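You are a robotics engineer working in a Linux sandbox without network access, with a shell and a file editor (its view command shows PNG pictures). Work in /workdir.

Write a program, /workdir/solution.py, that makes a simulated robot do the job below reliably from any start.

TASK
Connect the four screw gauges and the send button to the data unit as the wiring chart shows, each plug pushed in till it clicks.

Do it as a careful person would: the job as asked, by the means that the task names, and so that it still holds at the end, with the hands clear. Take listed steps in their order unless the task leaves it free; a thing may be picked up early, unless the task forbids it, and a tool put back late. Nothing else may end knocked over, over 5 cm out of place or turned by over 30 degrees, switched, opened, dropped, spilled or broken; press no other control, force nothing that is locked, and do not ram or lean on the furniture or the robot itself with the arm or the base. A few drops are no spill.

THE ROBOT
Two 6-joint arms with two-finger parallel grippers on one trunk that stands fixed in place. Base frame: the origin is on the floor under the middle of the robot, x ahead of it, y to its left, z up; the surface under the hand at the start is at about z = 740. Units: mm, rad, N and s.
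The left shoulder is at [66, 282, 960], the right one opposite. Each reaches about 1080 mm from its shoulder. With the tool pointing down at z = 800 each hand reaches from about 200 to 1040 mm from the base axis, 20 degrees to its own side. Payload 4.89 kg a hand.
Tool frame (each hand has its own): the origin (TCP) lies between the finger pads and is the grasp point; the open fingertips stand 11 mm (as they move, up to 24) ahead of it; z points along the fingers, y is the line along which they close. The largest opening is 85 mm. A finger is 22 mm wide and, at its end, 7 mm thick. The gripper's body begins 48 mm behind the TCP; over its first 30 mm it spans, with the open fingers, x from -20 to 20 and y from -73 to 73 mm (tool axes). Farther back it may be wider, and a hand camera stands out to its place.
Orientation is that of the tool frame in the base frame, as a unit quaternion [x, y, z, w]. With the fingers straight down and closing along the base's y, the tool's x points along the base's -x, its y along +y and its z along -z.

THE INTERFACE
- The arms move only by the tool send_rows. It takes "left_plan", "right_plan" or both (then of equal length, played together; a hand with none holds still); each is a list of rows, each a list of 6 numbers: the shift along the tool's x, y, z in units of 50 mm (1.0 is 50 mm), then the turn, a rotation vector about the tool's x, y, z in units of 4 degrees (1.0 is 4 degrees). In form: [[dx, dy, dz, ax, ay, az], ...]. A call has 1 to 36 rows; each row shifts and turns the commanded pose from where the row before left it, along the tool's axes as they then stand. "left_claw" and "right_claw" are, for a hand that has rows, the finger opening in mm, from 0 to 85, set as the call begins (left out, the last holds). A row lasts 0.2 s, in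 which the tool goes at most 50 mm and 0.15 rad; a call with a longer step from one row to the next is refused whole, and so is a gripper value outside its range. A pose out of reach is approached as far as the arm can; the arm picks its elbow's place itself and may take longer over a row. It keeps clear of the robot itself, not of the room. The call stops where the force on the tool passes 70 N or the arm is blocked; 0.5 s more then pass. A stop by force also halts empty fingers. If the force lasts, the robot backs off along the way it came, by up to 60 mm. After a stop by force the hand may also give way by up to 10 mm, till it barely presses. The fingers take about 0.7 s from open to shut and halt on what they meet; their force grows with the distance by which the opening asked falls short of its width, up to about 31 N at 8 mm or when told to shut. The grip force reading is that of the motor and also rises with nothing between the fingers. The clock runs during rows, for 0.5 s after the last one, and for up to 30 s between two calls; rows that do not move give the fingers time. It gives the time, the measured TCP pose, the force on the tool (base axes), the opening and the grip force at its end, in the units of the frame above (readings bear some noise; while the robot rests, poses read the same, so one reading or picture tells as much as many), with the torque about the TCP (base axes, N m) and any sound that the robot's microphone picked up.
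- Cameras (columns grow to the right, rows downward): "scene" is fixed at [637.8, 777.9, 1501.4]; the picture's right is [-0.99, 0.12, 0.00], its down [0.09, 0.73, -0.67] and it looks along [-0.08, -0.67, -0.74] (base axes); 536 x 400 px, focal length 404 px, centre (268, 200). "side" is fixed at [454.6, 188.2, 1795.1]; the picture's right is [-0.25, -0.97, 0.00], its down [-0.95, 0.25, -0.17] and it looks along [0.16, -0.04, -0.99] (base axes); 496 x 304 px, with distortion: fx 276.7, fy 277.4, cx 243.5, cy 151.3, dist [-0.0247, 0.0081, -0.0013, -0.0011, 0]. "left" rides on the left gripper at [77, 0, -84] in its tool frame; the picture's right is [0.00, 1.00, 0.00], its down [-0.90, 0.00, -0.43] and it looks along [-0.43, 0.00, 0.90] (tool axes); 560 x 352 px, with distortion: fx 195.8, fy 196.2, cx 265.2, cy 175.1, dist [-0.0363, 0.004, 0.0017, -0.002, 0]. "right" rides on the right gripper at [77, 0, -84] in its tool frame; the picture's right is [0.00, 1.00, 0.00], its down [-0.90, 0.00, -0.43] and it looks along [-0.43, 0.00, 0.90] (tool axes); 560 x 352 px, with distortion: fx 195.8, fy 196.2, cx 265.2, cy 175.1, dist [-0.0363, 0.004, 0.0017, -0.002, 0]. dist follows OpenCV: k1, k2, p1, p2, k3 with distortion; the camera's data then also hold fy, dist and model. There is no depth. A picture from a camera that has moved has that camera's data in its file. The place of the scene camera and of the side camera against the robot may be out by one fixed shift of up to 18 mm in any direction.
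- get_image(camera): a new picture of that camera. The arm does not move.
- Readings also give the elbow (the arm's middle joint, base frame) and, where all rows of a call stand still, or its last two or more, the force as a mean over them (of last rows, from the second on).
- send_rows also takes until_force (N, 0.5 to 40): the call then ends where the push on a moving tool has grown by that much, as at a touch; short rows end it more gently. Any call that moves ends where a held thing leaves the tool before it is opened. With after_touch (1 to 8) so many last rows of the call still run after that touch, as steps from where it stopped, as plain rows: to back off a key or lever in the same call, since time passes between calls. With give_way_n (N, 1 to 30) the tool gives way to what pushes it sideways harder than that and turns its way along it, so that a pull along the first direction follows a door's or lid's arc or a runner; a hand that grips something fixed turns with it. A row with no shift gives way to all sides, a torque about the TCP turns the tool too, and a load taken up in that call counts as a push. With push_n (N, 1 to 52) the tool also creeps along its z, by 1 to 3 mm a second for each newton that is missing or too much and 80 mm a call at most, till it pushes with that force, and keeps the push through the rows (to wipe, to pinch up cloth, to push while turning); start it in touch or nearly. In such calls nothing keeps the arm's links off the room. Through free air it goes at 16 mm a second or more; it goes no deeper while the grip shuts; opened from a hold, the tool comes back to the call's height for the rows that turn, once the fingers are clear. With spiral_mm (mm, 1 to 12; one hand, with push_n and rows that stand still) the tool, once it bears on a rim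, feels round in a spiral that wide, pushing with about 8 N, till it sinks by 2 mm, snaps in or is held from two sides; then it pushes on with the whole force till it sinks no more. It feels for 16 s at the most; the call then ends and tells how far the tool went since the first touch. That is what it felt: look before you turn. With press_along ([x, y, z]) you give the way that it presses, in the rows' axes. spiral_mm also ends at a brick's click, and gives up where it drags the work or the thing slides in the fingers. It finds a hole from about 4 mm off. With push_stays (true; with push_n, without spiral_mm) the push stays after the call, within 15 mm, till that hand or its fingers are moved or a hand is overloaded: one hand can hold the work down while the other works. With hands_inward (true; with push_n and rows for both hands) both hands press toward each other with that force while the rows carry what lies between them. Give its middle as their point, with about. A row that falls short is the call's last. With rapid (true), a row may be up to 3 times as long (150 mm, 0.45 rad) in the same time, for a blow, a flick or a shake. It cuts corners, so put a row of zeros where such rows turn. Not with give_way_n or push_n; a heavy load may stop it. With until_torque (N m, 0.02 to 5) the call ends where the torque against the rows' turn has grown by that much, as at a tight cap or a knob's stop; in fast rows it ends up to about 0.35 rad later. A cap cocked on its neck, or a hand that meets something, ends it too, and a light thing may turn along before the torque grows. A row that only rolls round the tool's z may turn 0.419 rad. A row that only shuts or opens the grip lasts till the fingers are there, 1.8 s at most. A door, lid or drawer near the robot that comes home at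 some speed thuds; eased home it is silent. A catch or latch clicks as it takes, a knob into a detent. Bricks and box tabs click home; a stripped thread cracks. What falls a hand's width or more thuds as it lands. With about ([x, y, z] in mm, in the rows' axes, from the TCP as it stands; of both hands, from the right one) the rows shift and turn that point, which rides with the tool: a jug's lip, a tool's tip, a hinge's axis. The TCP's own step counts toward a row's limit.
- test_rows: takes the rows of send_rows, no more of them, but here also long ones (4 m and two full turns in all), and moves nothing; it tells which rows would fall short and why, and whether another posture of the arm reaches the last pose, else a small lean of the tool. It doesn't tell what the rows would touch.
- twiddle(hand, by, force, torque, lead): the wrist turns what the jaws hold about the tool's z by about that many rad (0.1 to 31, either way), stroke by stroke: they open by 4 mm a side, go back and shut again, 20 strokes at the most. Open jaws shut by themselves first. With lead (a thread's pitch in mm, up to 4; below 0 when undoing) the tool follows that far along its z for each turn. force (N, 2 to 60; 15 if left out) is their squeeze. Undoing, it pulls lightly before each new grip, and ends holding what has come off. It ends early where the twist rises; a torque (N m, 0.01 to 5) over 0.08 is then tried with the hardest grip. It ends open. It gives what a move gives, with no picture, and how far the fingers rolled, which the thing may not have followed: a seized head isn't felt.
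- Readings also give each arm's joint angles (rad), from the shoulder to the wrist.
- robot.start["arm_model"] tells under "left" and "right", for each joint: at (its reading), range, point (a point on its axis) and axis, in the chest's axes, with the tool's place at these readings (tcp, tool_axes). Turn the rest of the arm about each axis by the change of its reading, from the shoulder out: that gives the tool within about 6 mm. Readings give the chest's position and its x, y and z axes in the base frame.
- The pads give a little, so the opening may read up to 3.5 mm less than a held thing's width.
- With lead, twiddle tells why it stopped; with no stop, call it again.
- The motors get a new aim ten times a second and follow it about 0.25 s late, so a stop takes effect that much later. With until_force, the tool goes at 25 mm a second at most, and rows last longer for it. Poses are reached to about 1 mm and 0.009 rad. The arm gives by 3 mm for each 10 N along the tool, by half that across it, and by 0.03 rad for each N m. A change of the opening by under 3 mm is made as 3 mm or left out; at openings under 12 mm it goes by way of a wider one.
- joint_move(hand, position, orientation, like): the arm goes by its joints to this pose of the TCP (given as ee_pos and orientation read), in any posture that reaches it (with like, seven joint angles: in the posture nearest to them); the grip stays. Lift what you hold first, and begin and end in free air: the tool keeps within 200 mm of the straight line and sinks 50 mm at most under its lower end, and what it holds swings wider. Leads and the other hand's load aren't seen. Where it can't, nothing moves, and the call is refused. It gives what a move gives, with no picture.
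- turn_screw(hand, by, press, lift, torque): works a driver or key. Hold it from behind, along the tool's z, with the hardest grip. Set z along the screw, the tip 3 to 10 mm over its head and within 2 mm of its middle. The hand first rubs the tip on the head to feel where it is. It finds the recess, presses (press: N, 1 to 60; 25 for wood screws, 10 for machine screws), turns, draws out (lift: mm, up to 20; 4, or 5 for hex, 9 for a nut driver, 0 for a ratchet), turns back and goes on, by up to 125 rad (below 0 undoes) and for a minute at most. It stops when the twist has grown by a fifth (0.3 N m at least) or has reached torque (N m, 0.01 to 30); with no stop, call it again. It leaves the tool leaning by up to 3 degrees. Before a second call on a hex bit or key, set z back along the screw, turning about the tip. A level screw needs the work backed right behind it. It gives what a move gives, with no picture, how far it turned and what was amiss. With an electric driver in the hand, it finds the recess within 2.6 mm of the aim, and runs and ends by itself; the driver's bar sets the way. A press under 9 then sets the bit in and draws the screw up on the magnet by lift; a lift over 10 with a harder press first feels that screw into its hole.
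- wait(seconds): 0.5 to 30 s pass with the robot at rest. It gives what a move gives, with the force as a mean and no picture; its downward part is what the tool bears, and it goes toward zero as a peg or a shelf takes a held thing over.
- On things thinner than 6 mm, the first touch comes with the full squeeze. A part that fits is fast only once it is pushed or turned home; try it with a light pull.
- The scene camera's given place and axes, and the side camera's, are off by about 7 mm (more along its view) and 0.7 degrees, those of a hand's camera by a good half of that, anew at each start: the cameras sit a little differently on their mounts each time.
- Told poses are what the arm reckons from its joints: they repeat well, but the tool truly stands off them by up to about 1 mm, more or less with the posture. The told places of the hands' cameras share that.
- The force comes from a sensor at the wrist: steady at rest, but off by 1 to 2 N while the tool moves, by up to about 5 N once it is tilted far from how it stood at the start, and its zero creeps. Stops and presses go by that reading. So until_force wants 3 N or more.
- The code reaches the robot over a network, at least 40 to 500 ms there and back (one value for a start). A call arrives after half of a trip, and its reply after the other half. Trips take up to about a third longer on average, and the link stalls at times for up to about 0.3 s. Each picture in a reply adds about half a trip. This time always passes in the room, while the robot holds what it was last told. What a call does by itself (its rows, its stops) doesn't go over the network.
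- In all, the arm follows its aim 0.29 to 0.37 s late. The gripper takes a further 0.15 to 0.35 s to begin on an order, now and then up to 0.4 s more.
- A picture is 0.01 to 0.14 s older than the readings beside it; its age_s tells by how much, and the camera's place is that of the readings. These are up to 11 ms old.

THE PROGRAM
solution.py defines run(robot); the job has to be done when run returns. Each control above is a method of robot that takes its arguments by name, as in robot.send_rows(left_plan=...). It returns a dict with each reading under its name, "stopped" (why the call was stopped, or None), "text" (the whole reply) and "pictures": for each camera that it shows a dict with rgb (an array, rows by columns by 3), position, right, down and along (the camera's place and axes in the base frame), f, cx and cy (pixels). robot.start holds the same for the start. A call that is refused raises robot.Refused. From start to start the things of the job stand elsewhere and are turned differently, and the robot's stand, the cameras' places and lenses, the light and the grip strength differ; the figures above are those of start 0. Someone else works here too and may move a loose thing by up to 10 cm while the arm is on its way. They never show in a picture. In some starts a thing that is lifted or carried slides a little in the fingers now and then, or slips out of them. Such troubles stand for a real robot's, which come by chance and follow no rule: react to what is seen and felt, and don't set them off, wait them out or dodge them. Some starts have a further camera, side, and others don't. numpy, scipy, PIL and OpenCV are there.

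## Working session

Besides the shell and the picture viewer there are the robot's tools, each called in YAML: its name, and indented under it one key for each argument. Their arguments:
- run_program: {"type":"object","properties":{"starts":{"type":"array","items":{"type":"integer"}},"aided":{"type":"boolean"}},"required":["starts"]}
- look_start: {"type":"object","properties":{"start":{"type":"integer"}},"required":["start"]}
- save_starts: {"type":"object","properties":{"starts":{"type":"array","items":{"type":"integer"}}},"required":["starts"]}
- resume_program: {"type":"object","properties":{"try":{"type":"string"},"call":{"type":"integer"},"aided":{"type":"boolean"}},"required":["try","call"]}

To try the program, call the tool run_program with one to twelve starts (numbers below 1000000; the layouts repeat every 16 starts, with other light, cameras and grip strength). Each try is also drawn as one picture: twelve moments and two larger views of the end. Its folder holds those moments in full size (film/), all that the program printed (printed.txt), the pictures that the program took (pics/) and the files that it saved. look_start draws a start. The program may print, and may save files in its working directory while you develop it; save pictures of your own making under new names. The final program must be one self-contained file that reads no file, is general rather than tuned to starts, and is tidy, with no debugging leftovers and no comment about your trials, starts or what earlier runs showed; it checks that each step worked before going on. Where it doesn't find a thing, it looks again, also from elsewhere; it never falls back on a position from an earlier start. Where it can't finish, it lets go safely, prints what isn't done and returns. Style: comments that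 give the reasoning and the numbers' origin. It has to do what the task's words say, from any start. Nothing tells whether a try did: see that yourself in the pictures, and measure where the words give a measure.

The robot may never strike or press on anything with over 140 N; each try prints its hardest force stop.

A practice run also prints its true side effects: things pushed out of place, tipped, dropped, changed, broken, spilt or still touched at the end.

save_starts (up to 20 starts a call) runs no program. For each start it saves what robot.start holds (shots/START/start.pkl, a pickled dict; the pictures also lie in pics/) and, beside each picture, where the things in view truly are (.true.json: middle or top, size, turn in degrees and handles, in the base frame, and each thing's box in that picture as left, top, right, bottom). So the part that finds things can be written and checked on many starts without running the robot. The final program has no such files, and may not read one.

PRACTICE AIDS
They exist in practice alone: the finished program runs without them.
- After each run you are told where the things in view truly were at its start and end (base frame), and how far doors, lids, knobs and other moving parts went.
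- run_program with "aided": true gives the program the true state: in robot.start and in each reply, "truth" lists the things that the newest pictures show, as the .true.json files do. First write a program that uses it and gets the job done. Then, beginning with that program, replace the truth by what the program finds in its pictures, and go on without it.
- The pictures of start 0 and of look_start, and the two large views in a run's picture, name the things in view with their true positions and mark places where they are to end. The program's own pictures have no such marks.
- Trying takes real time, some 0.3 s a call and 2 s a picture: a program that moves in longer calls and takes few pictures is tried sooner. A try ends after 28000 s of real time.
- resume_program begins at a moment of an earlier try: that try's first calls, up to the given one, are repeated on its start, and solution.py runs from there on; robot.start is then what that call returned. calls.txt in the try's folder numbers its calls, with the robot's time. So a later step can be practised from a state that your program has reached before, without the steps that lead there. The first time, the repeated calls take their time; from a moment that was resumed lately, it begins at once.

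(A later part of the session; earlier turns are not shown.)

View /workdir/v/a.png

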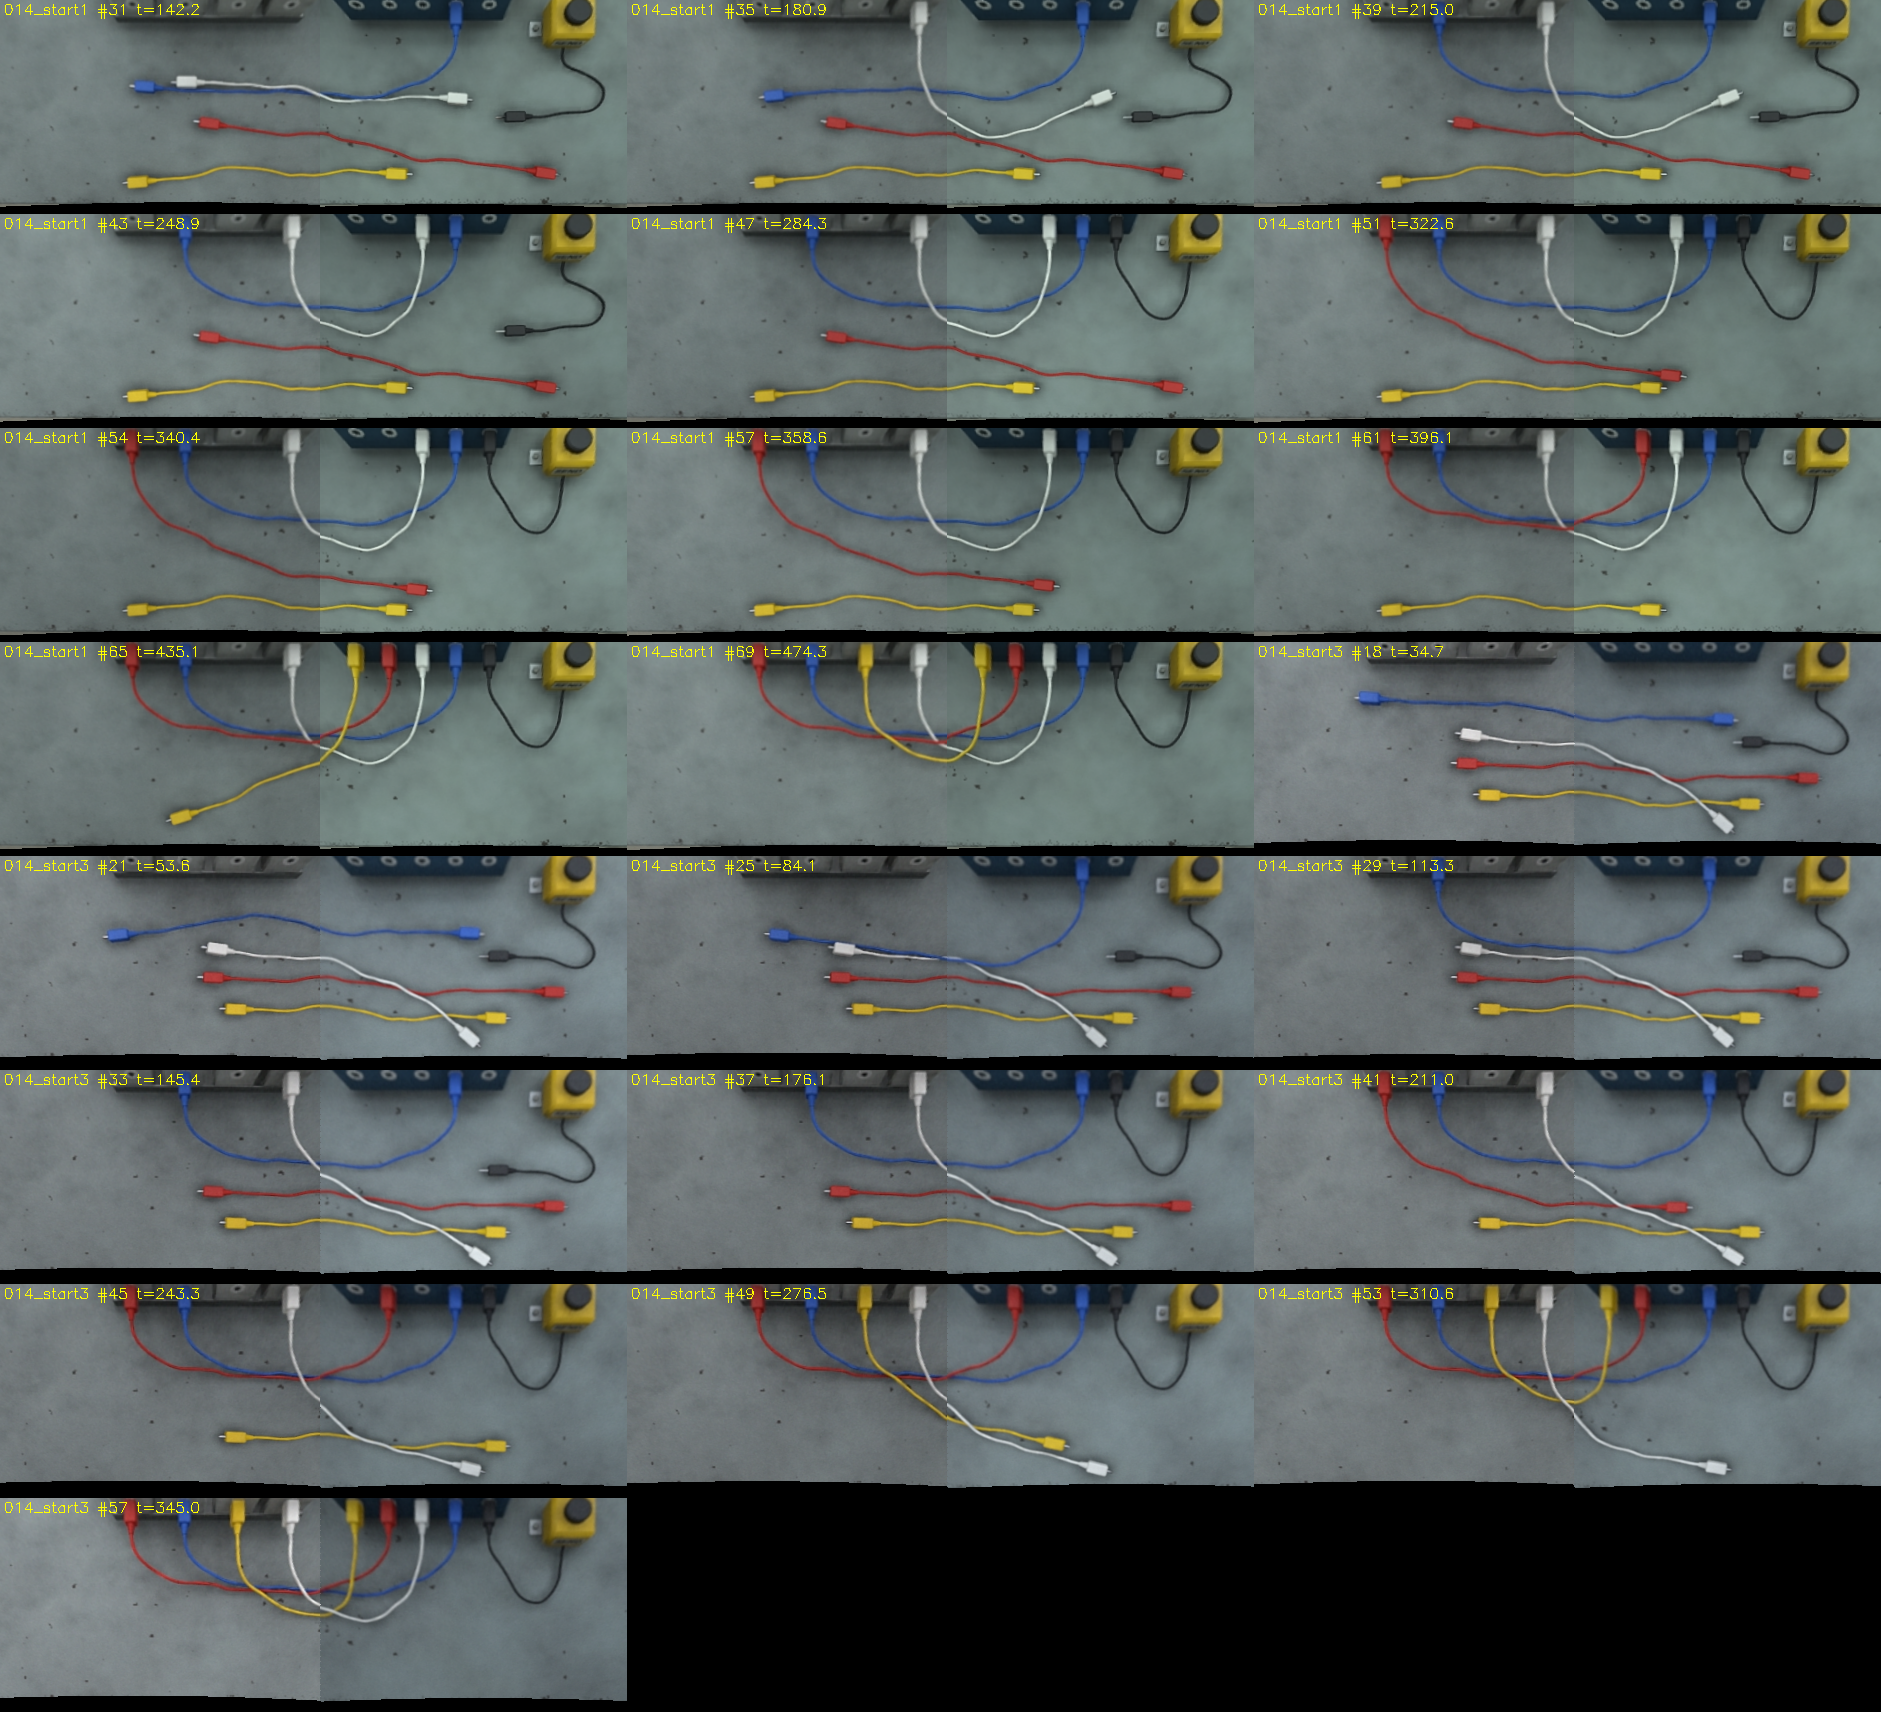

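```bash
cd /workdir && wc -l src/*.py hooks.py && cat mk.sh lg.sh && cat src/10_base.py src/20_fixtures.py src/22_sockets.py
```

```text
  140 src/10_base.py
   44 src/20_fixtures.py
   55 src/22_sockets.py
   34 src/24_calibrate.py
   84 src/30_chart.py
  192 src/40_plugs.py
   91 src/50_robot.py
   71 src/55_room.py
   69 src/60_plan.py
  404 src/70_job.py
   82 hooks.py
 1266 total
#!/bin/bash
cd /workdir; cat src/*.py > solution.py; [ "$1" = final ] || cat hooks.py >> solution.py; python3 -m py_compile solution.py && wc -l solution.py
#!/bin/bash
# brief log
grep -v "   look \|     send" runs/$1/log.txt | grep -v "^ *[0-9.]* rows" | sed 's/ q0\./ q/g; s/yellow/yl/g; s/white/wh/g; s/black/bk/g; s/blue/bu/g; s/  */ /g' | cut -c1-${2:-230}
import functools
import itertools

import cv2
import numpy as np
from scipy import ndimage
from scipy.optimize import least_squares, linear_sum_assignment
from scipy.spatial import ConvexHull
from scipy.spatial.transform import Rotation

# ---------------------------------------------------------------------------
# Sizes of the things (mm), measured by triangulation from the hand cameras
# ---------------------------------------------------------------------------
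NOMINAL_BENCH = 740.0        # from the robot's description; refined when calibrating
SOCKET_HEIGHT = 45.0         # socket axes above the bench
UNIT_PITCH = 44.0            # between the data unit's five sockets
GAUGE_PITCH = 70.0           # between the four gauges' sockets

HANDS = ("left", "right")
UP = np.array([0.0, 0.0, 1.0])


def turn(axis, degrees):
    return Rotation.from_euler(axis, degrees, degrees=True).as_matrix()


def tool_axes(yaw=0.0, pitch=0.0, roll=0.0):
    """Fingers down, camera behind them looking along the heading yaw.

    pitch swings the fingertips forward; roll leans the hand about the heading.
    """
    return turn("z", yaw) @ turn("x", roll) @ turn("y", -pitch) @ np.diag([-1.0, 1.0, -1.0])


def grid(*axes):
    """All combinations of the given coordinates; the last index picks the coordinate."""
    return np.stack(np.meshgrid(*[np.atleast_1d(a) for a in axes], indexing="ij"), -1).astype(float)


def correlation(samples, pattern):
    """Normalised correlation along the last axis; unseen samples (NaN) lower the score."""
    seen = np.isfinite(samples)
    count = np.maximum(seen.sum(-1, keepdims=True), 1)
    a = np.where(seen, samples, 0.0)
    b = seen * pattern
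    a = (a - a.sum(-1, keepdims=True) / count) * seen
    b = (b - b.sum(-1, keepdims=True) / count) * seen
    score = (a * b).sum(-1) / np.sqrt((a * a).sum(-1) * (b * b).sum(-1) + 1e-6)
    return score * np.sqrt(seen.mean(-1))


class Frame:
    """An origin and axes in the base frame."""

    def __init__(self, origin, axes):
        self.origin, self.axes = np.array(origin, float), np.array(axes, float)

    def to_base(self, points):
        return np.asarray(points, float) @ self.axes.T + self.origin

    def to_local(self, points):
        return (np.asarray(points, float) - self.origin) @ self.axes

    def relative(self, other):
        """Another frame as seen from this one."""
        return Frame(self.to_local(other.origin), self.axes.T @ other.axes)

    def carrying(self, relative):
        """The frame that stands to this one as relative says."""
        return Frame(self.to_base(relative.origin), self.axes @ relative.axes)

    @property
    def yaw(self):
        return np.degrees(np.arctan2(self.axes[1, 0], self.axes[0, 0]))


class View:
    """One picture of a hand camera, with the geometry to measure in it."""

    def __init__(self, picture, tool, opening, mount):
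        self.rgb = np.asarray(picture["rgb"], np.float32)
        self.tool, self.opening = tool, opening
        self.focal = np.array([picture["f"], picture.get("fy", picture["f"])])
        self.centre = np.array([picture["cx"], picture["cy"]])
        self.dist = np.asarray(picture.get("dist", np.zeros(5)), float)
        axes = np.column_stack([picture["right"], picture["down"], picture["along"]])
        self.told = Frame(picture["position"], Rotation.from_matrix(axes).as_matrix())
        self.remount(mount)

    def remount(self, mount):
        """Apply the camera's offset (mm, rad) from its told place."""
        self.camera = Frame(self.told.to_base(mount[:3]),
                            self.told.axes @ Rotation.from_rotvec(mount[3:]).as_matrix())

    def project(self, points):
        local = self.camera.to_local(points)
        depth = np.maximum(local[..., 2], 1e-3)
        # The lens model folds back far outside the picture, so such points are held at its rim.
        x, y = np.clip(local[..., 0] / depth, -2.2, 2.2), np.clip(local[..., 1] / depth, -2.2, 2.2)
        k1, k2, p1, p2, k3 = self.dist
        r2 = x * x + y * y
        radial = 1 + r2 * (k1 + r2 * (k2 + r2 * k3))
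        u = x * radial + 2 * p1 * x * y + p2 * (r2 + 2 * x * x)
        v = y * radial + p1 * (r2 + 2 * y * y) + 2 * p2 * x * y
        return np.stack([u, v], -1) * self.focal + self.centre

    def hand_mask(self):
        """The pixels that the hand's own fingers may cover."""
        mask = np.zeros(self.rgb.shape[:2], np.uint8)
        inner = self.opening / 2
        tip = fingertip_reach(self.opening)
        for side in (-1, 1):
            pad = grid([-12, 12], side * np.array([inner - 1, inner + 13]), [tip + 1, -20])
            links = grid([-20, 20], side * np.array([inner - 1, inner + 36]), [-16, -45])
            knuckle = grid([-20, 20], side * np.array([inner + 36, 80]), [-30, -70])
            palm = grid([-22, 22], side * np.array([0, 80]), [-46, -70])
            for part in (pad, np.concatenate([links, knuckle]), palm):
                outline = self.project(self.tool.to_base(part.reshape(-1, 3)))
                cv2.fillConvexPoly(mask, cv2.convexHull(np.round(outline).astype(np.int32)), 1)
        return mask

    def without_hand(self, image, margin=0):
        """A float copy of an image of this view, with NaN where the hand is."""
        image = image.astype(np.float32)
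        image[cv2.dilate(self.hand_mask(), np.ones((2 * margin + 1,) * 2, np.uint8)) > 0] = np.nan
        return image

    def sample(self, image, points):
        """The image's values at points of the base frame; NaN outside the picture."""
        pixels = self.project(points).astype(np.float32)
        flat = pixels.reshape(-1, 2)
        width = 1024
        padded = np.resize(flat, (-(-len(flat) // width), width, 2))
        values = cv2.remap(image, padded, None, cv2.INTER_LINEAR, borderValue=[np.nan] * 4)
        return values.reshape(-1, *image.shape[2:])[:len(flat)].reshape(pixels.shape[:-1] + image.shape[2:])


def fingertip_reach(opening):
    """How far the fingertips stand ahead of the TCP: 24 mm shut, 11 mm fully open."""
    return 24.0 - 13.0 * (opening / 85.0) ** 2.4


# ---------------------------------------------------------------------------
# Finding the data unit, the gauges and their sockets
# ---------------------------------------------------------------------------
# A row of sockets has its own frame: the origin in the middle of the row, x into the
# sockets, y along the row and z up.
UNIT_SOCKETS = grid(0, UNIT_PITCH * np.arange(2, -3, -1), 0).reshape(-1, 3)
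GAUGE_SOCKETS = grid(0, GAUGE_PITCH * np.arange(1.5, -2, -1), 0).reshape(-1, 3)


def search_pattern(view, image, points, pattern, frames):
    """The best of many level poses (x, y, z, yaw) of a pattern of brightnesses, and its score."""
    best = (-1.0, None)
    frames = frames.reshape(-1, 4)
    for yaw in np.unique(frames[:, 3]):
        origins = frames[frames[:, 3] == yaw, :3]
        scores = correlation(view.sample(image, origins[:, None] + points @ turn("z", yaw).T), pattern)
        if scores.max() > best[0]:
            best = (scores.max(), np.append(origins[scores.argmax()], yaw))
    return best


def around(pose, spans, steps):
    return grid(*[p + np.arange(-s, s + 1e-6, d) for p, s, d in zip(pose, spans, steps)])


def find_unit(view):
    """The data unit's row of sockets, by its blue face with five rings and five labels."""
    light = [(0, y, z) for y in UNIT_SOCKETS[:, 1] for z in (0, 24, 38)]
    light += [(-15, y, -SOCKET_HEIGHT) for y in (-90, -45, 0, 45, 90)]       # the bench in front
    light += [(0, y, z - SOCKET_HEIGHT) for y in (-135, 135) for z in (10,)]  # and beside it
    dark = [(0, y, z) for y in UNIT_PITCH * np.arange(-2.5, 3) for z in (-32, -16, 0, 12)]
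    dark += [(0, y, 31) for y in UNIT_PITCH * np.arange(-0.5, 3)]
    dark += [(0, y, z) for y in UNIT_SOCKETS[:, 1] for z in (-25, 50)]
    points = np.array(light + dark, float)
    pattern = np.r_[np.ones(len(light)), np.zeros(len(dark))]
    red, blue = view.rgb[..., 0], view.rgb[..., 2]
    image = view.without_hand(cv2.GaussianBlur(np.minimum((red + 5) / (blue + 5), 1.1), (0, 0), 1.0))
    level = NOMINAL_BENCH + SOCKET_HEIGHT
    anywhere = grid(np.arange(500, 1100, 8), np.arange(-500, 500, 6), level, np.arange(-18, 19, 6))
    _, pose = search_pattern(view, image, points, pattern, anywhere)
    score, pose = search_pattern(view, image, points, pattern, around(pose, (12, 9, 0, 6), (2, 1.5, 1, 1)))
    return score, Frame(pose[:3], turn("z", pose[3]))


def ring_template(scale):
    """A socket from the front: a dark hole, a grey collar and a light ring of 19 mm."""
    reach = int(7.5 / scale)
    radius = np.hypot(*np.mgrid[-reach:reach + 1, -reach:reach + 1]) * scale
    return cv2.GaussianBlur(np.interp(radius, [2.5, 3.5, 4.5, 5.5], [0, 0.45, 0.55, 1]).astype(np.float32),
                            (0, 0), 1.0 / scale)


def peak(scores):
    """The highest score and its (row, column), between the cells by a parabola."""
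    at = np.array(np.unravel_index(np.argmax(scores), scores.shape))
    if (at == 0).any() or (at == np.array(scores.shape) - 1).any():
        return 0.0, at
    r, c = at
    lines = (scores[r - 1:r + 2, c], scores[r, c - 1:c + 2])
    return scores[r, c], at + [0.5 * (a - d) / min(a - 2 * b + d, -1e-9) for a, b, d in lines]


def spot_sockets(view, row, sockets, slack):
    """{index: pixel} of the sockets that show within slack mm of where the row puts them."""
    scale = 0.5
    template = ring_template(scale)
    image = view.without_hand(view.rgb[..., 1])
    reach = int(slack / scale) + len(template) // 2
    steps = np.arange(-reach, reach + 1) * scale
    found = {}
    for index, socket in enumerate(sockets):
        sight = row.to_base(socket) - view.camera.origin
        distance = np.linalg.norm(sight)
        # Far or grazing views leave too few pixels on the hole.
        if (sight @ row.axes[:, 0]) / distance ** 2 * view.focal[0] < 0.3:
            continue
        patch = view.sample(image, row.to_base(socket + grid(0, steps, steps)[0]))
        if np.isnan(patch).any():
            continue
        score, at = peak(cv2.matchTemplate(patch, template, cv2.TM_CCOEFF_NORMED))
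        if score > 0.7:
            y, z = (at + len(template) // 2 - reach) * scale
            found[index] = view.project(row.to_base(socket + [0, y, z]))
    return found


def find_gauges(view, unit):
    """The gauges' row of sockets, by four dark holes in light rings, somewhere beside the unit."""
    circle = np.array([(0, np.cos(a), np.sin(a)) for a in np.arange(8) * np.pi / 4])
    spots = np.concatenate([1.0 * circle[::2], 7.5 * circle])
    points = (GAUGE_SOCKETS[:, None] + spots).reshape(-1, 3)
    pattern = np.tile(np.r_[np.zeros(4), np.ones(8)], len(GAUGE_SOCKETS))
    image = view.without_hand(cv2.GaussianBlur(view.rgb[..., 1], (0, 0), 0.8))
    guess = np.append(unit.to_base([0, 330, 0]), unit.yaw)
    _, pose = search_pattern(view, image, points, pattern, around(guess, (40, 120, 0, 8), (2.5, 2.5, 1, 2)))
    score, pose = search_pattern(view, image, points, pattern, around(pose, (4, 4, 0, 2), (1, 1, 1, 0.5)))
    return score, Frame(pose[:3], turn("z", pose[3]))
```

```bash
cd /workdir && cat src/24_calibrate.py src/30_chart.py src/40_plugs.py
```

```text
ROW_SOCKETS = {"unit": UNIT_SOCKETS, "gauges": GAUGE_SOCKETS}


def calibrate(views, rows):
    """One hand camera's true mounting and the rows' poses, from pictures taken at different tilts.

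    A camera sits up to 9 mm and half a degree off its told place, far more than a socket
    forgives. That offset turns with the hand while the sockets stay, which tells them apart.
    """
    guess = np.concatenate([np.zeros(6)] + [np.append(row.origin, row.yaw) for row in rows.values()])
    spread = np.array([5, 5, 5, 0.01, 0.01, 0.01] + [20, 20, 20, 5] * len(rows))

    def place(values):
        for view in views:
            view.remount(values[:6])
        return {name: Frame(pose[:3], turn("z", pose[3])) for name, pose in zip(rows, values[6:].reshape(-1, 4))}

    def misfit(values):
        placed = place(values)
        errors = [view.project(placed[name].to_base(ROW_SOCKETS[name][index])) - pixel
                  for view, name, index, pixel in spotted]
        return np.concatenate(errors + [0.3 * (values - guess) / spread])

    values = guess
    for slack in (14, 5):
        spotted = [(view, name, index, pixel) for name, row in place(values).items() for view in views
                   for index, pixel in spot_sockets(view, row, ROW_SOCKETS[name], slack).items()]
        fit = least_squares(misfit, values, loss="soft_l1", f_scale=0.5, x_scale="jac")
        values = fit.x
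    if len(spotted) < 3 * len(views) or np.median(np.abs(fit.fun)) > 0.4:
        raise Trouble("the sockets were not seen well enough to measure them")
    return values[:6], place(values)


# ---------------------------------------------------------------------------
# Reading the wiring chart
# ---------------------------------------------------------------------------
# The chart is an A3 sheet leaning back on a stand. Each of its five lines holds a name,
# a drawn lead and a blue box with the unit's socket; places are mm from the sheet's middle.
CHART_HEIGHT, CHART_LEAN = 206.0, 30.0
CHART_LINES = 78.0 - 48.0 * np.arange(5)
CHART_NAME, CHART_PLUG, CHART_PORT = 131.0, -96.0, -152.0
# The inks of the drawn leads, as a share of the paper's red, green and blue.
INKS = {"red": (0.85, 0.25, 0.27), "blue": (0.27, 0.45, 0.9), "yellow": (1.0, 0.85, 0.22),
        "white": (1.03, 1.03, 1.06), "black": (0.2, 0.2, 0.22)}
COLOURS = tuple(INKS)


def find_chart(view, unit):
    """The sheet's frame, by its column of blue boxes on light paper, and the match's score."""
    light = [(0, y, z) for y in (-185, -152, -119, 0, 131) for z in CHART_LINES - 24]
    light += [(0, y, z) for y in (-202, 200) for z in CHART_LINES]
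    light += [(0, y, z + dz) for y in (-45, 10) for z in CHART_LINES for dz in (-13, 13)]
    light += [(0, y, z) for y in (-190, -95, 0, 95, 190) for z in (106, 143)]
    dark = [(0, y, z + dz) for y in (-189, -116) for z in CHART_LINES for dz in (-11, 0, 11)]
    dark += [(0, y, z + dz) for y in (-175, -129) for z in CHART_LINES for dz in (-13, 13)]
    points = np.array(light + dark, float) @ turn("y", CHART_LEAN).T
    pattern = np.r_[np.ones(len(light)), np.zeros(len(dark))]
    grey = view.rgb.min(axis=2)
    pose = np.append(unit.to_base([300, 0, CHART_HEIGHT - SOCKET_HEIGHT]), unit.yaw)
    for blur, spans, steps in ((1.5, (180, 400, 0, 40), (8, 8, 1, 5)), (0.8, (12, 12, 4, 6), (2, 2, 2, 1.5))):
        image = view.without_hand(cv2.GaussianBlur(grey, (0, 0), blur))
        score, pose = search_pattern(view, image, points, pattern, around(pose, spans, steps))
    return score, Frame(pose[:3], turn("z", pose[3]) @ turn("y", CHART_LEAN))


def cut_out(view, frame, y, z, half_width, half_height, scale):
    """An upright grey picture of a piece of a flat face, at scale mm a pixel."""
    across = np.arange(-int(half_width / scale), int(half_width / scale) + 1) * scale
    down = np.arange(-int(half_height / scale), int(half_height / scale) + 1) * scale
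    points = frame.to_base(grid(0, y - across, z - down)[0].transpose(1, 0, 2))
    patch = view.sample(view.without_hand(view.rgb[..., 1]), points)
    if np.isnan(patch).any():
        raise Trouble("a piece of lettering is out of view")
    return patch


def match_lettering(labels, view, chart, column, half_width, sizes, sign):
    """For each label the chart's line that bears the same lettering in that column."""
    scores = np.zeros((len(labels), len(CHART_LINES)))
    for (i, label), (j, z), size in itertools.product(enumerate(labels), enumerate(CHART_LINES), sizes):
        box = sign * cut_out(view, chart, column, z, half_width, 22, 0.5 * size)
        if box.shape[0] >= label.shape[0] and box.shape[1] >= label.shape[1]:
            fit = cv2.matchTemplate(box, cv2.GaussianBlur(label, (0, 0), 1.0), cv2.TM_CCOEFF_NORMED)
            scores[i, j] = max(scores[i, j], fit.max())
    _, lines = linear_sum_assignment(-scores)
    if (scores.argmax(axis=1) != lines).any() or scores.max(axis=1).min() < 0.5:
        raise Trouble("the chart's lettering does not match the labels clearly")
    return lines


def read_chart(view, chart, gauge_labels, unit_labels):
    """The wiring as a list of (colour, row name, index of the socket in that row).

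    The chart's words are compared with the labels on the gauges and on the unit, which are
    set in the same type, about 2.2 and 1.6 to 2 times smaller.
    """
    spot = grid(0, [-4, 0, 4], [-3, 0, 3]).reshape(-1, 3)
    inks = [view.sample(view.rgb, chart.to_base(spot + [0, CHART_PLUG, z])).mean(axis=0)
            / view.sample(view.rgb, chart.to_base(spot + [0, -20, z - 24])).mean(axis=0) for z in CHART_LINES]
    misfit = np.linalg.norm(np.array(inks)[:, None] - np.array(list(INKS.values())), axis=2)
    if not np.isfinite(misfit).all() or len(set(misfit.argmin(axis=1))) < len(COLOURS):
        raise Trouble("the colours on the chart are unclear")
    colours = [COLOURS[k] for k in misfit.argmin(axis=1)]
    names = match_lettering(gauge_labels, view, chart, CHART_NAME, 64, np.arange(2.0, 2.45, 0.05), 1)
    ports = match_lettering(unit_labels, view, chart, CHART_PORT, 42, np.arange(1.4, 2.15, 0.05), -1)
    return ([(colours[line], "gauges", index) for index, line in enumerate(names)]
            + [(colours[line], "unit", index) for index, line in enumerate(ports)])


def gauge_labels(view, row):
    return [cut_out(view, row, y, 25, 24, 6, 0.5) for y in GAUGE_SOCKETS[:, 1]]


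def unit_labels(view, row):
    return [cut_out(view, row, y, 31, 10, 9.5, 0.5) for y in UNIT_SOCKETS[:, 1]]


# ---------------------------------------------------------------------------
# Finding plugs
# ---------------------------------------------------------------------------
# A plug's frame has its origin in the middle of the body and x along the pin.
PLUG_HALF = np.array([14.0, 8.0, 8.0])
CORD_EXIT = 27.0                     # the sleeve ends this far behind the body's middle
PIN = {colour: 14.0 if colour == "black" else 10.0 for colour in COLOURS}


def circle(x, radius):
    angles = np.arange(10) * np.pi / 5
    return np.column_stack([np.full(10, x), radius * np.cos(angles), radius * np.sin(angles)])


# Convex pieces of a plug: the body with its rounded corners, the sleeve, the cord's first bit.
PLUG_PIECES = (np.concatenate([grid(*[[-h, h] for h in PLUG_HALF - 1.5 * (1 - np.eye(3)[k])]).reshape(-1, 3)
                               for k in range(3)]),
               np.concatenate([circle(-14, 5.8), circle(-CORD_EXIT, 3.5)]),
               np.concatenate([circle(-CORD_EXIT, 2.3), circle(-34, 2.3)]))


def ramp(value, low, high):
    return np.clip((value - low) / (high - low), 0, 1)


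def colour_maps(view, unit):
    """For each lead's colour, how far each pixel shows it (0 to 1; NaN on the hand).

    Exposure and colour cast change from picture to picture, so colours are taken as shares
    of the bench's colour: red 1.5/0.5/0.5, blue 0.6/0.8/1.5, yellow 1.8/1.5/0.5, white 1.4
    to 1.9 in all three, black 0.5.
    """
    bench = unit.to_base(grid(np.arange(-260, -20, 8), np.arange(-300, 600, 8), -SOCKET_HEIGHT))
    seen = view.sample(view.without_hand(view.rgb), bench).reshape(-1, 3)
    seen = seen[np.isfinite(seen).all(axis=1)]
    if len(seen) < 50:
        raise Trouble("the bench is out of view")
    share = view.rgb / np.maximum(np.median(seen, axis=0), 1)
    r, g, b = np.moveaxis(share, 2, 0)
    high, low = share.max(axis=2), share.min(axis=2)
    # White and black are told by brightness, against the bench's own light and shade nearby.
    shade = cv2.medianBlur(np.clip(g * 100, 80, 130).astype(np.uint8), 71) / 100
    neutral = 1 - ramp((high - low) / (high + 0.1), 0.25, 0.4)
    maps = {"red": ramp((r - np.maximum(g, b)) / (high + 0.15), 0.15, 0.5),
            "blue": ramp((b - np.maximum(r, g)) / (high + 0.15), 0.12, 0.36) * ramp(b, 0.55, 0.8),
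            "yellow": ramp((np.minimum(r, g) - b) / (high + 0.15), 0.15, 0.5),
            "white": ramp(low / shade, 1.08, 1.33) * neutral,
            "black": (1 - ramp(high / shade, 0.55, 0.8)) * neutral}
    hand = view.hand_mask() > 0
    return {colour: np.where(hand, np.nan, image).astype(np.float32) for colour, image in maps.items()}


def inside(outline, pixels):
    """How far (px) pixels lie inside the convex outline of some projected points."""
    sides = ConvexHull(outline, qhull_options="QJ").equations
    return -(pixels @ sides[:, :2].T + sides[:, 2]).max(axis=1)


def silhouette(view, frame, pixels, pieces=PLUG_PIECES):
    """How far a plug in that frame covers each pixel, with the lens's soft edge."""
    depth = np.max([inside(view.project(frame.to_base(piece)), pixels) for piece in pieces], axis=0)
    return 0.5 + 0.5 * np.tanh(depth / 1.1)


class Sighting:
    """The pixels round one supposed plug, to which its pose is fitted."""

    def __init__(self, view, maps, colour, middle, reach=36.0):
        self.view = view
        box = view.project(middle + grid([-reach, reach], [-reach, reach], [-10, 10]).reshape(-1, 3))
        size = view.rgb.shape[1::-1]
        low, high = np.clip(box.min(axis=0), 0, size).astype(int), np.clip(box.max(axis=0), 0, size).astype(int)
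        pixels = grid(np.arange(low[0], high[0]), np.arange(low[1], high[1])).reshape(-1, 2)
        ray = middle - view.camera.origin
        pixels = pixels[np.linalg.norm(pixels - view.project(middle), axis=1)
                        < 1.15 * reach * view.focal[0] / (ray @ view.camera.axes[:, 2])]
        columns, rows = pixels.T.astype(int)
        self.shown = maps[colour][rows, columns]
        # Shadows pass for black, so black does not count as something that hides a plug.
        self.foreign = np.max([maps[c][rows, columns] for c in COLOURS if c not in (colour, "black")], axis=0)
        seen = np.isfinite(self.shown)
        self.pixels, self.shown, self.foreign = pixels[seen], self.shown[seen], self.foreign[seen]

    def misfit(self, frame):
        # Where another lead shows, the plug may well lie under it.
        return (silhouette(self.view, frame, self.pixels) - self.shown) * (1 - self.foreign)

    def fit(self, pose, start, spread):
        """The values near start for which the frame pose(values) fits best."""
        start = np.array(start, float)
        return least_squares(lambda x: np.r_[self.misfit(pose(x)), (x - start) / spread], start,
                             x_scale=spread, diff_step=None, max_nfev=25, ftol=1e-4).x

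    def quality(self, frame):
        """The overlap (0 to 1) of the body with the colour on it and closely round it."""
        depth = inside(self.view.project(frame.to_base(PLUG_PIECES[0])), self.pixels)
        per_mm = self.view.focal[0] / self.view.camera.to_local(frame.origin)[2]
        weight = (depth > -6 * per_mm) * (1 - self.foreign)
        model = silhouette(self.view, frame, self.pixels)
        either = max((weight * np.maximum(model, self.shown)).sum(), 300 * per_mm ** 2)
        return (weight * np.minimum(model, self.shown)).sum() / either


class Plug:
    """A loose plug as seen on the bench."""

    def __init__(self, colour, frame, quality=1.0, distance=0.0):
        self.colour, self.frame, self.quality, self.distance = colour, frame, quality, distance


def lying(x, y, yaw, bench):
    return Frame([x, y, bench + PLUG_HALF[2]], turn("z", yaw))


def fit_lying_plug(view, maps, colour, middle, bench, headings):
    """The plug that lies near middle, tried from each of the rough headings."""
    sighting = Sighting(view, maps, colour, middle)
    if len(sighting.pixels) < 100:
        return Plug(colour, lying(*middle[:2], 0, bench), 0.0)

    def cost(values):
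        return (sighting.misfit(lying(*values, bench)) ** 2).sum()

    starts = sorted(([*middle[:2], heading] for heading in headings), key=cost)
    # The body alone looks the same from both ends; only the sleeve tells them apart.
    opposite = [start for start in starts if np.cos(np.radians(start[2] - starts[0][2])) < -0.8]
    fits = [sighting.fit(lambda v: lying(*v, bench), start, [10, 10, 40]) for start in starts[:1] + opposite[:1]]
    frame = lying(*min(fits, key=cost), bench)
    return Plug(colour, frame, sighting.quality(frame), np.linalg.norm(frame.origin - view.camera.origin))


# The part of the bench that is searched, in the unit's frame; the bench ends 290 mm before the unit.
BENCH_GRID = grid(np.arange(-296, 60, 2.0), np.arange(-420, 720, 2.0), -SOCKET_HEIGHT)[:, :, 0]


def without_boxes(view, maps, boxes):
    """The colour maps with NaN where these known things show."""
    mask = np.zeros(view.rgb.shape[:2], np.uint8)
    for box in boxes:
        corners = box.corners()
        if (view.camera.to_local(corners)[:, 2] > 20).all():
            cv2.fillConvexPoly(mask, cv2.convexHull(np.round(view.project(corners)).astype(np.int32)), 1)
    return {colour: np.where(mask, np.nan, image).astype(np.float32) for colour, image in maps.items()}


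def find_plugs(view, maps, unit, colours):
    """The plugs of these colours that lie on the bench: patches of colour thicker than a cord."""
    bench = unit.origin[2] - SOCKET_HEIGHT
    points = unit.to_base(BENCH_GRID + [0, 0, PLUG_HALF[2]])
    near = np.linalg.norm(points - view.camera.origin, axis=-1) < 490
    disc = (np.hypot(*np.mgrid[-5:6, -5:6]) < 4.6).astype(np.float32)
    plugs = []
    for colour in colours:
        top = np.nan_to_num(view.sample(maps[colour], points))
        thickness = cv2.GaussianBlur(cv2.filter2D(top, -1, disc / disc.sum()), (0, 0), 1.5)
        peaks = (thickness == ndimage.maximum_filter(thickness, 15)) & (thickness > 0.42) & near
        # Anything that fills 44 mm square is bigger than a plug.
        peaks &= cv2.blur(top, (22, 22)) < 0.62
        for middle in points[peaks][np.argsort(-thickness[peaks])[:5]]:
            plugs.append(fit_lying_plug(view, maps, colour, middle, bench, range(0, 360, 20)))
    return plugs


def find_button(view, maps, unit):
    """The send button's case: the one yellow patch that is far bigger than a plug."""
    points = unit.to_base(BENCH_GRID + [0, 0, 25])
    yellow = (np.nan_to_num(view.sample(maps["yellow"], points)) > 0.5).astype(np.uint8)
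    # Closing fills in the black cap; opening wipes out the yellow lead.
    solid = cv2.morphologyEx(yellow, cv2.MORPH_CLOSE, np.ones((19, 19), np.uint8))
    solid = cv2.morphologyEx(solid, cv2.MORPH_OPEN, np.ones((21, 21), np.uint8))
    solid &= np.linalg.norm(points - view.camera.origin, axis=-1) < 490
    labels, count = ndimage.label(solid)
    if not count:
        raise Trouble("the send button is not in view")
    middle = points[labels == 1 + np.argmax(ndimage.sum(yellow, labels, range(1, count + 1)))].mean(axis=0)
    return Box(Frame(middle, unit.axes), [-38, -38, -25], [38, 38, 40])


def seated(socket, out=0.0, roll=0.0):
    """A plug in this socket, out mm short of home; at home its body is 1 mm from the face."""
    return Frame(socket.to_base([-PLUG_HALF[0] - 1 - out, 0, 0]), socket.axes @ turn("x", roll))


def fit_seated_plug(view, maps, colour, socket):
    """How far (mm) the plug in this socket stands out from home, and how well it shows there."""
    sighting = Sighting(view, maps, colour, seated(socket, 4).origin, 30)
    if len(sighting.pixels) < 100:
        return 0.0, 0.0
    values = sighting.fit(lambda v: seated(socket, *v), [2, 0], [10, 20])
    return values[0], sighting.quality(seated(socket, *values))
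```

```bash
cd /workdir && cat src/50_robot.py src/55_room.py src/60_plan.py
```

```text
# ---------------------------------------------------------------------------
# Moving and looking
# ---------------------------------------------------------------------------
ROW_MM, ROW_DEGREES = 50.0, 4.0      # the units of a row
STILL = [0.0] * 6


class Trouble(Exception):
    """A step did not work out; the text says which."""


class Arms:
    """The two arms, driven by poses in the base frame."""

    def __init__(self, robot):
        self.robot = robot
        self.state = robot.start
        self.mount = {hand: np.zeros(6) for hand in HANDS}

    def tool(self, hand):
        return Frame(self.state[hand + "_ee_pos"],
                     Rotation.from_quat(self.state[hand + "_orientation"]).as_matrix())

    def opening(self, hand):
        return self.state[hand + "_gripper_width"]

    @property
    def clicked(self):
        """Whether the microphone heard a plug snap in during the last call."""
        return "snap" in str(self.state.get("heard"))

    def send(self, **orders):
        self.state = self.robot.send_rows(**orders)
        return self.state["stopped"]

    def plan(self, hand, path, step=45.0):
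        """Rows along straight lines through the poses of path."""
        rows, here = [], self.tool(hand)
        for goal in path:
            shift = goal.origin - here.origin
            spin = Rotation.from_matrix(here.axes.T @ goal.axes).as_rotvec()
            count = int(max(np.linalg.norm(shift) / step, np.linalg.norm(spin) / 0.14)) + 1
            for k in range(count):
                axes = here.axes @ Rotation.from_rotvec(spin * k / count).as_matrix()
                rows.append([float(value) / count for value in
                             np.r_[shift @ axes / ROW_MM, np.degrees(spin) / ROW_DEGREES]])
            here = goal
        return rows

    def move(self, paths, openings=None, step=45.0):
        """Take one or both hands through free air; paths holds a list of poses for each."""
        plans = {hand: self.plan(hand, path, step) for hand, path in paths.items()}
        # One still row at the end lets the arm settle before a picture is taken.
        length = max(map(len, plans.values())) + 1
        claws = {hand + "_claw": width for hand, width in (openings or {}).items()}
        for first in range(0, length, 36):
            part = {hand + "_plan": (rows + [STILL] * length)[first:min(first + 36, length)]
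                    for hand, rows in plans.items()}
            stopped = self.send(**part, **claws)
            if stopped:
                raise Trouble("a move was stopped: " + stopped)

    def feel(self, hand, path, force, step):
        """Follow the path until the push on the tool grows by force; returns why it stopped, if it did."""
        rows = self.plan(hand, path, step)
        for first in range(0, len(rows), 36):
            stopped = self.send(**{hand + "_plan": rows[first:first + 36]}, until_force=force)
            if stopped:
                return stopped
        return None

    def grip(self, hand, opening):
        self.send(**{hand + "_plan": [STILL] * 3, hand + "_claw": opening})

    def look(self, hand):
        picture = self.robot.get_image(camera=hand)["pictures"][hand]
        return View(picture, self.tool(hand), self.opening(hand), self.mount[hand])


CAMERA_IN_TOOL = np.array([77.0, 0.0, -84.0])


def aim_camera(target, distance, axes, sight=12.0):
    """The tool pose that shows target at that distance, sight degrees off the fingers' direction.

    The fingertips appear 39 degrees off that direction, so smaller angles are in clear view.
    """
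    ray = axes @ np.array([-np.sin(np.radians(sight)), 0.0, np.cos(np.radians(sight))])
    return Frame(target - distance * ray - axes @ CAMERA_IN_TOOL, axes)


# ---------------------------------------------------------------------------
# Room for the hand
# ---------------------------------------------------------------------------
class Box:
    """A block between two corners in some frame."""

    def __init__(self, frame, low, high):
        self.frame, self.low, self.high = frame, np.array(low, float), np.array(high, float)

    def corners(self):
        return self.frame.to_base(grid(*zip(self.low, self.high)).reshape(-1, 3))

    def distance(self, points):
        """How far the nearest of the points is from the block; below 0 if it lies inside."""
        local = self.frame.to_local(points)
        beyond = np.maximum(self.low - local, local - self.high)
        return (np.linalg.norm(np.maximum(beyond, 0), axis=1) + np.minimum(beyond.max(axis=1), 0)).min()


def fixture_boxes(rows):
    """The unit's case and the gauges' base plate, blocks and dials."""
    unit, gauges = rows["unit"], rows["gauges"]
    return [Box(unit, [0, -114, -45], [110, 114, 56]),
            Box(gauges, [-6, -142, -45], [120, 142, -30]),
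            Box(gauges, [0, -135, -45], [120, 135, 37]),
            Box(gauges, [21, -140, 37], [120, 140, 230])]


def plug_boxes(frame):
    """A plug's body, and the pin and sleeve on its axis."""
    return [Box(frame, -PLUG_HALF, PLUG_HALF), Box(frame, [-CORD_EXIT, -3, -3], [24, 3, 3])]


@functools.lru_cache
def hand_outline(opening):
    """Points on the skin of the hand in its tool frame, from the robot's description and pictures."""
    tip, inner = fingertip_reach(opening), opening / 2
    stations = [-100, -70, -22, -10, 0, tip - 7, tip]
    points = []
    for z in np.linspace(tip, -100, 26):
        deep = 11 if z > -10 else 20
        wide = np.interp(z, stations, [68, 68, inner + 30, inner + 20, inner + 12, inner + 12, inner + 7])
        across = np.linspace(inner, wide, 3 if z > 0 else 6)
        points += [grid(np.linspace(-deep, deep, 5), np.r_[across, -across], z).reshape(-1, 3)]
    angles = np.arange(24) * np.pi / 12
    points += [np.column_stack([45 * np.cos(angles), 45 * np.sin(angles), np.full(24, z)])
               for z in range(-100, -300, -15)]
    points += [grid([-55, 65, 102], np.arange(-30, 31, 15), [-84, -102, -120]).reshape(-1, 3)]   # case, camera
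    return np.concatenate(points)


def clearance(tool, opening, boxes):
    """The gap between the hand and the nearest box; boxes far from the fingers cannot be that."""
    points = tool.to_base(hand_outline(round(opening)))
    return min((box.distance(points) for box in boxes if box.distance(tool.origin[None]) < 170), default=np.inf)


def within_reach(hand, tool):
    """Whether the arm gets there, by the link lengths and joint ranges of its model.

    The arms turn about (60, +-420) at a height of 960. The wrist lies 242 mm behind the TCP,
    100 mm ahead of the forearm's end and 127 mm aside; upper arm and forearm span 817 mm.
    The hand rolls 175 degrees either way from the arm's own direction.
    """
    wrist = tool.to_base([0, 0, -242]) - [60, 420 if hand == "left" else -420, 960]
    radial = np.sqrt(max(wrist[0] ** 2 + wrist[1] ** 2 - 127 ** 2, 0))
    heading = np.arctan2(-tool.axes[0, 1], tool.axes[1, 1])
    roll = np.degrees(heading - np.arctan2(wrist[1], wrist[0]))
    return np.hypot(radial - 100, wrist[2]) < 795 and abs(roll) < 165


# ---------------------------------------------------------------------------
# Choosing how to take a plug
# ---------------------------------------------------------------------------
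PLUG_WIDTH = 2 * PLUG_HALF[1]
GRASP_OPENING = 25.0         # 4.5 mm of play a side, little enough to keep other cords out
GRASP_PITCH = 20.0           # leans the hand off the sockets' face and the gauges' dials
LOW_TIPS, HIGH_TIPS = 1.5, 5.5   # fingertips above the bench: a full grip, or clear over a 4.5 mm cord


def grasp_pose(plug, tips=LOW_TIPS):
    """The tool pose with the pads on the plug's sides and their lowest corner tips above the bench."""
    axes = tool_axes(plug.yaw, GRASP_PITCH)
    height = tips + 11 * np.sin(np.radians(GRASP_PITCH))
    tip = plug.to_base([-1, 0, height - PLUG_HALF[2]])
    return Frame(tip - axes[:, 2] * fingertip_reach(PLUG_WIDTH), axes)


def shifted(frame, shift):
    return Frame(frame.origin + shift, frame.axes)


def can_grasp(plug, fixed, others, margin=0.0):
    """Whether the open hand fits round the plug between the fixed things and the other plugs."""
    tool = grasp_pose(plug)
    loose = [box for other in others for box in plug_boxes(other)]
    return (clearance(tool, GRASP_OPENING, fixed) > 4 + margin
            and clearance(tool, GRASP_OPENING, loose) > 1.5 + margin / 2)


def drag_pose(plug, row, fixed):
    """The tool pose with the shut fingertips on the plug's back, as upright as there is room for.

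    The hand turns its narrow side to the sockets' face. None if even that does not fit.
    """
    for pitch in (0, 6, 12, 18, 24):
        axes = tool_axes(row.yaw, pitch)
        tip = plug.to_base([0, 0, PLUG_HALF[2]])
        tool = Frame(tip - axes[:, 2] * fingertip_reach(0), axes)
        if all(clearance(shifted(tool, lift * UP), 0, fixed) > 3 for lift in (-3, 25, 55)):
            return tool
    return None


def plug_axis(plug):
    return plug.to_base(grid(np.arange(-24, 25, 6), 0, 0).reshape(-1, 3))


def drag_shift(plug, row, fixed, others, waiting, margin):
    """The shortest slide that leaves the plug where it can be grasped, or None.

    The slide keeps off the other plugs, and does not end in the lane that a waiting plug needs.
    """
    shifts = grid(np.arange(-150, 31, 6), np.arange(-72, 73, 8), 0).reshape(-1, 3) @ row.axes.T
    ends = row.to_local(plug.origin + shifts)
    cost = np.linalg.norm(shifts, axis=1) + 500 * (ends[:, 0] < -250)       # keep off the bench's edge
    for other in waiting:
        apart = ends - row.to_local(other.origin)
        cost += 60 * ((np.abs(apart[:, 1]) < 50) & (apart[:, 0] < 0) & (ends[:, 0] > -135))
    loose = [box for other in others for box in plug_boxes(other)]
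    axis = plug_axis(plug)
    gaps = [(box, min(box.distance(axis) - 1, 12)) for box in loose + fixed if box.distance(axis) < 190]
    for shift in shifts[np.argsort(cost)]:
        swept = (axis + np.linspace(0, 1, 20)[:, None, None] * shift).reshape(-1, 3)
        in_the_way = any(box.distance(swept) < gap for box, gap in gaps)
        if not in_the_way and can_grasp(shifted(plug, shift), fixed, others, margin):
            return shift
    return None
```

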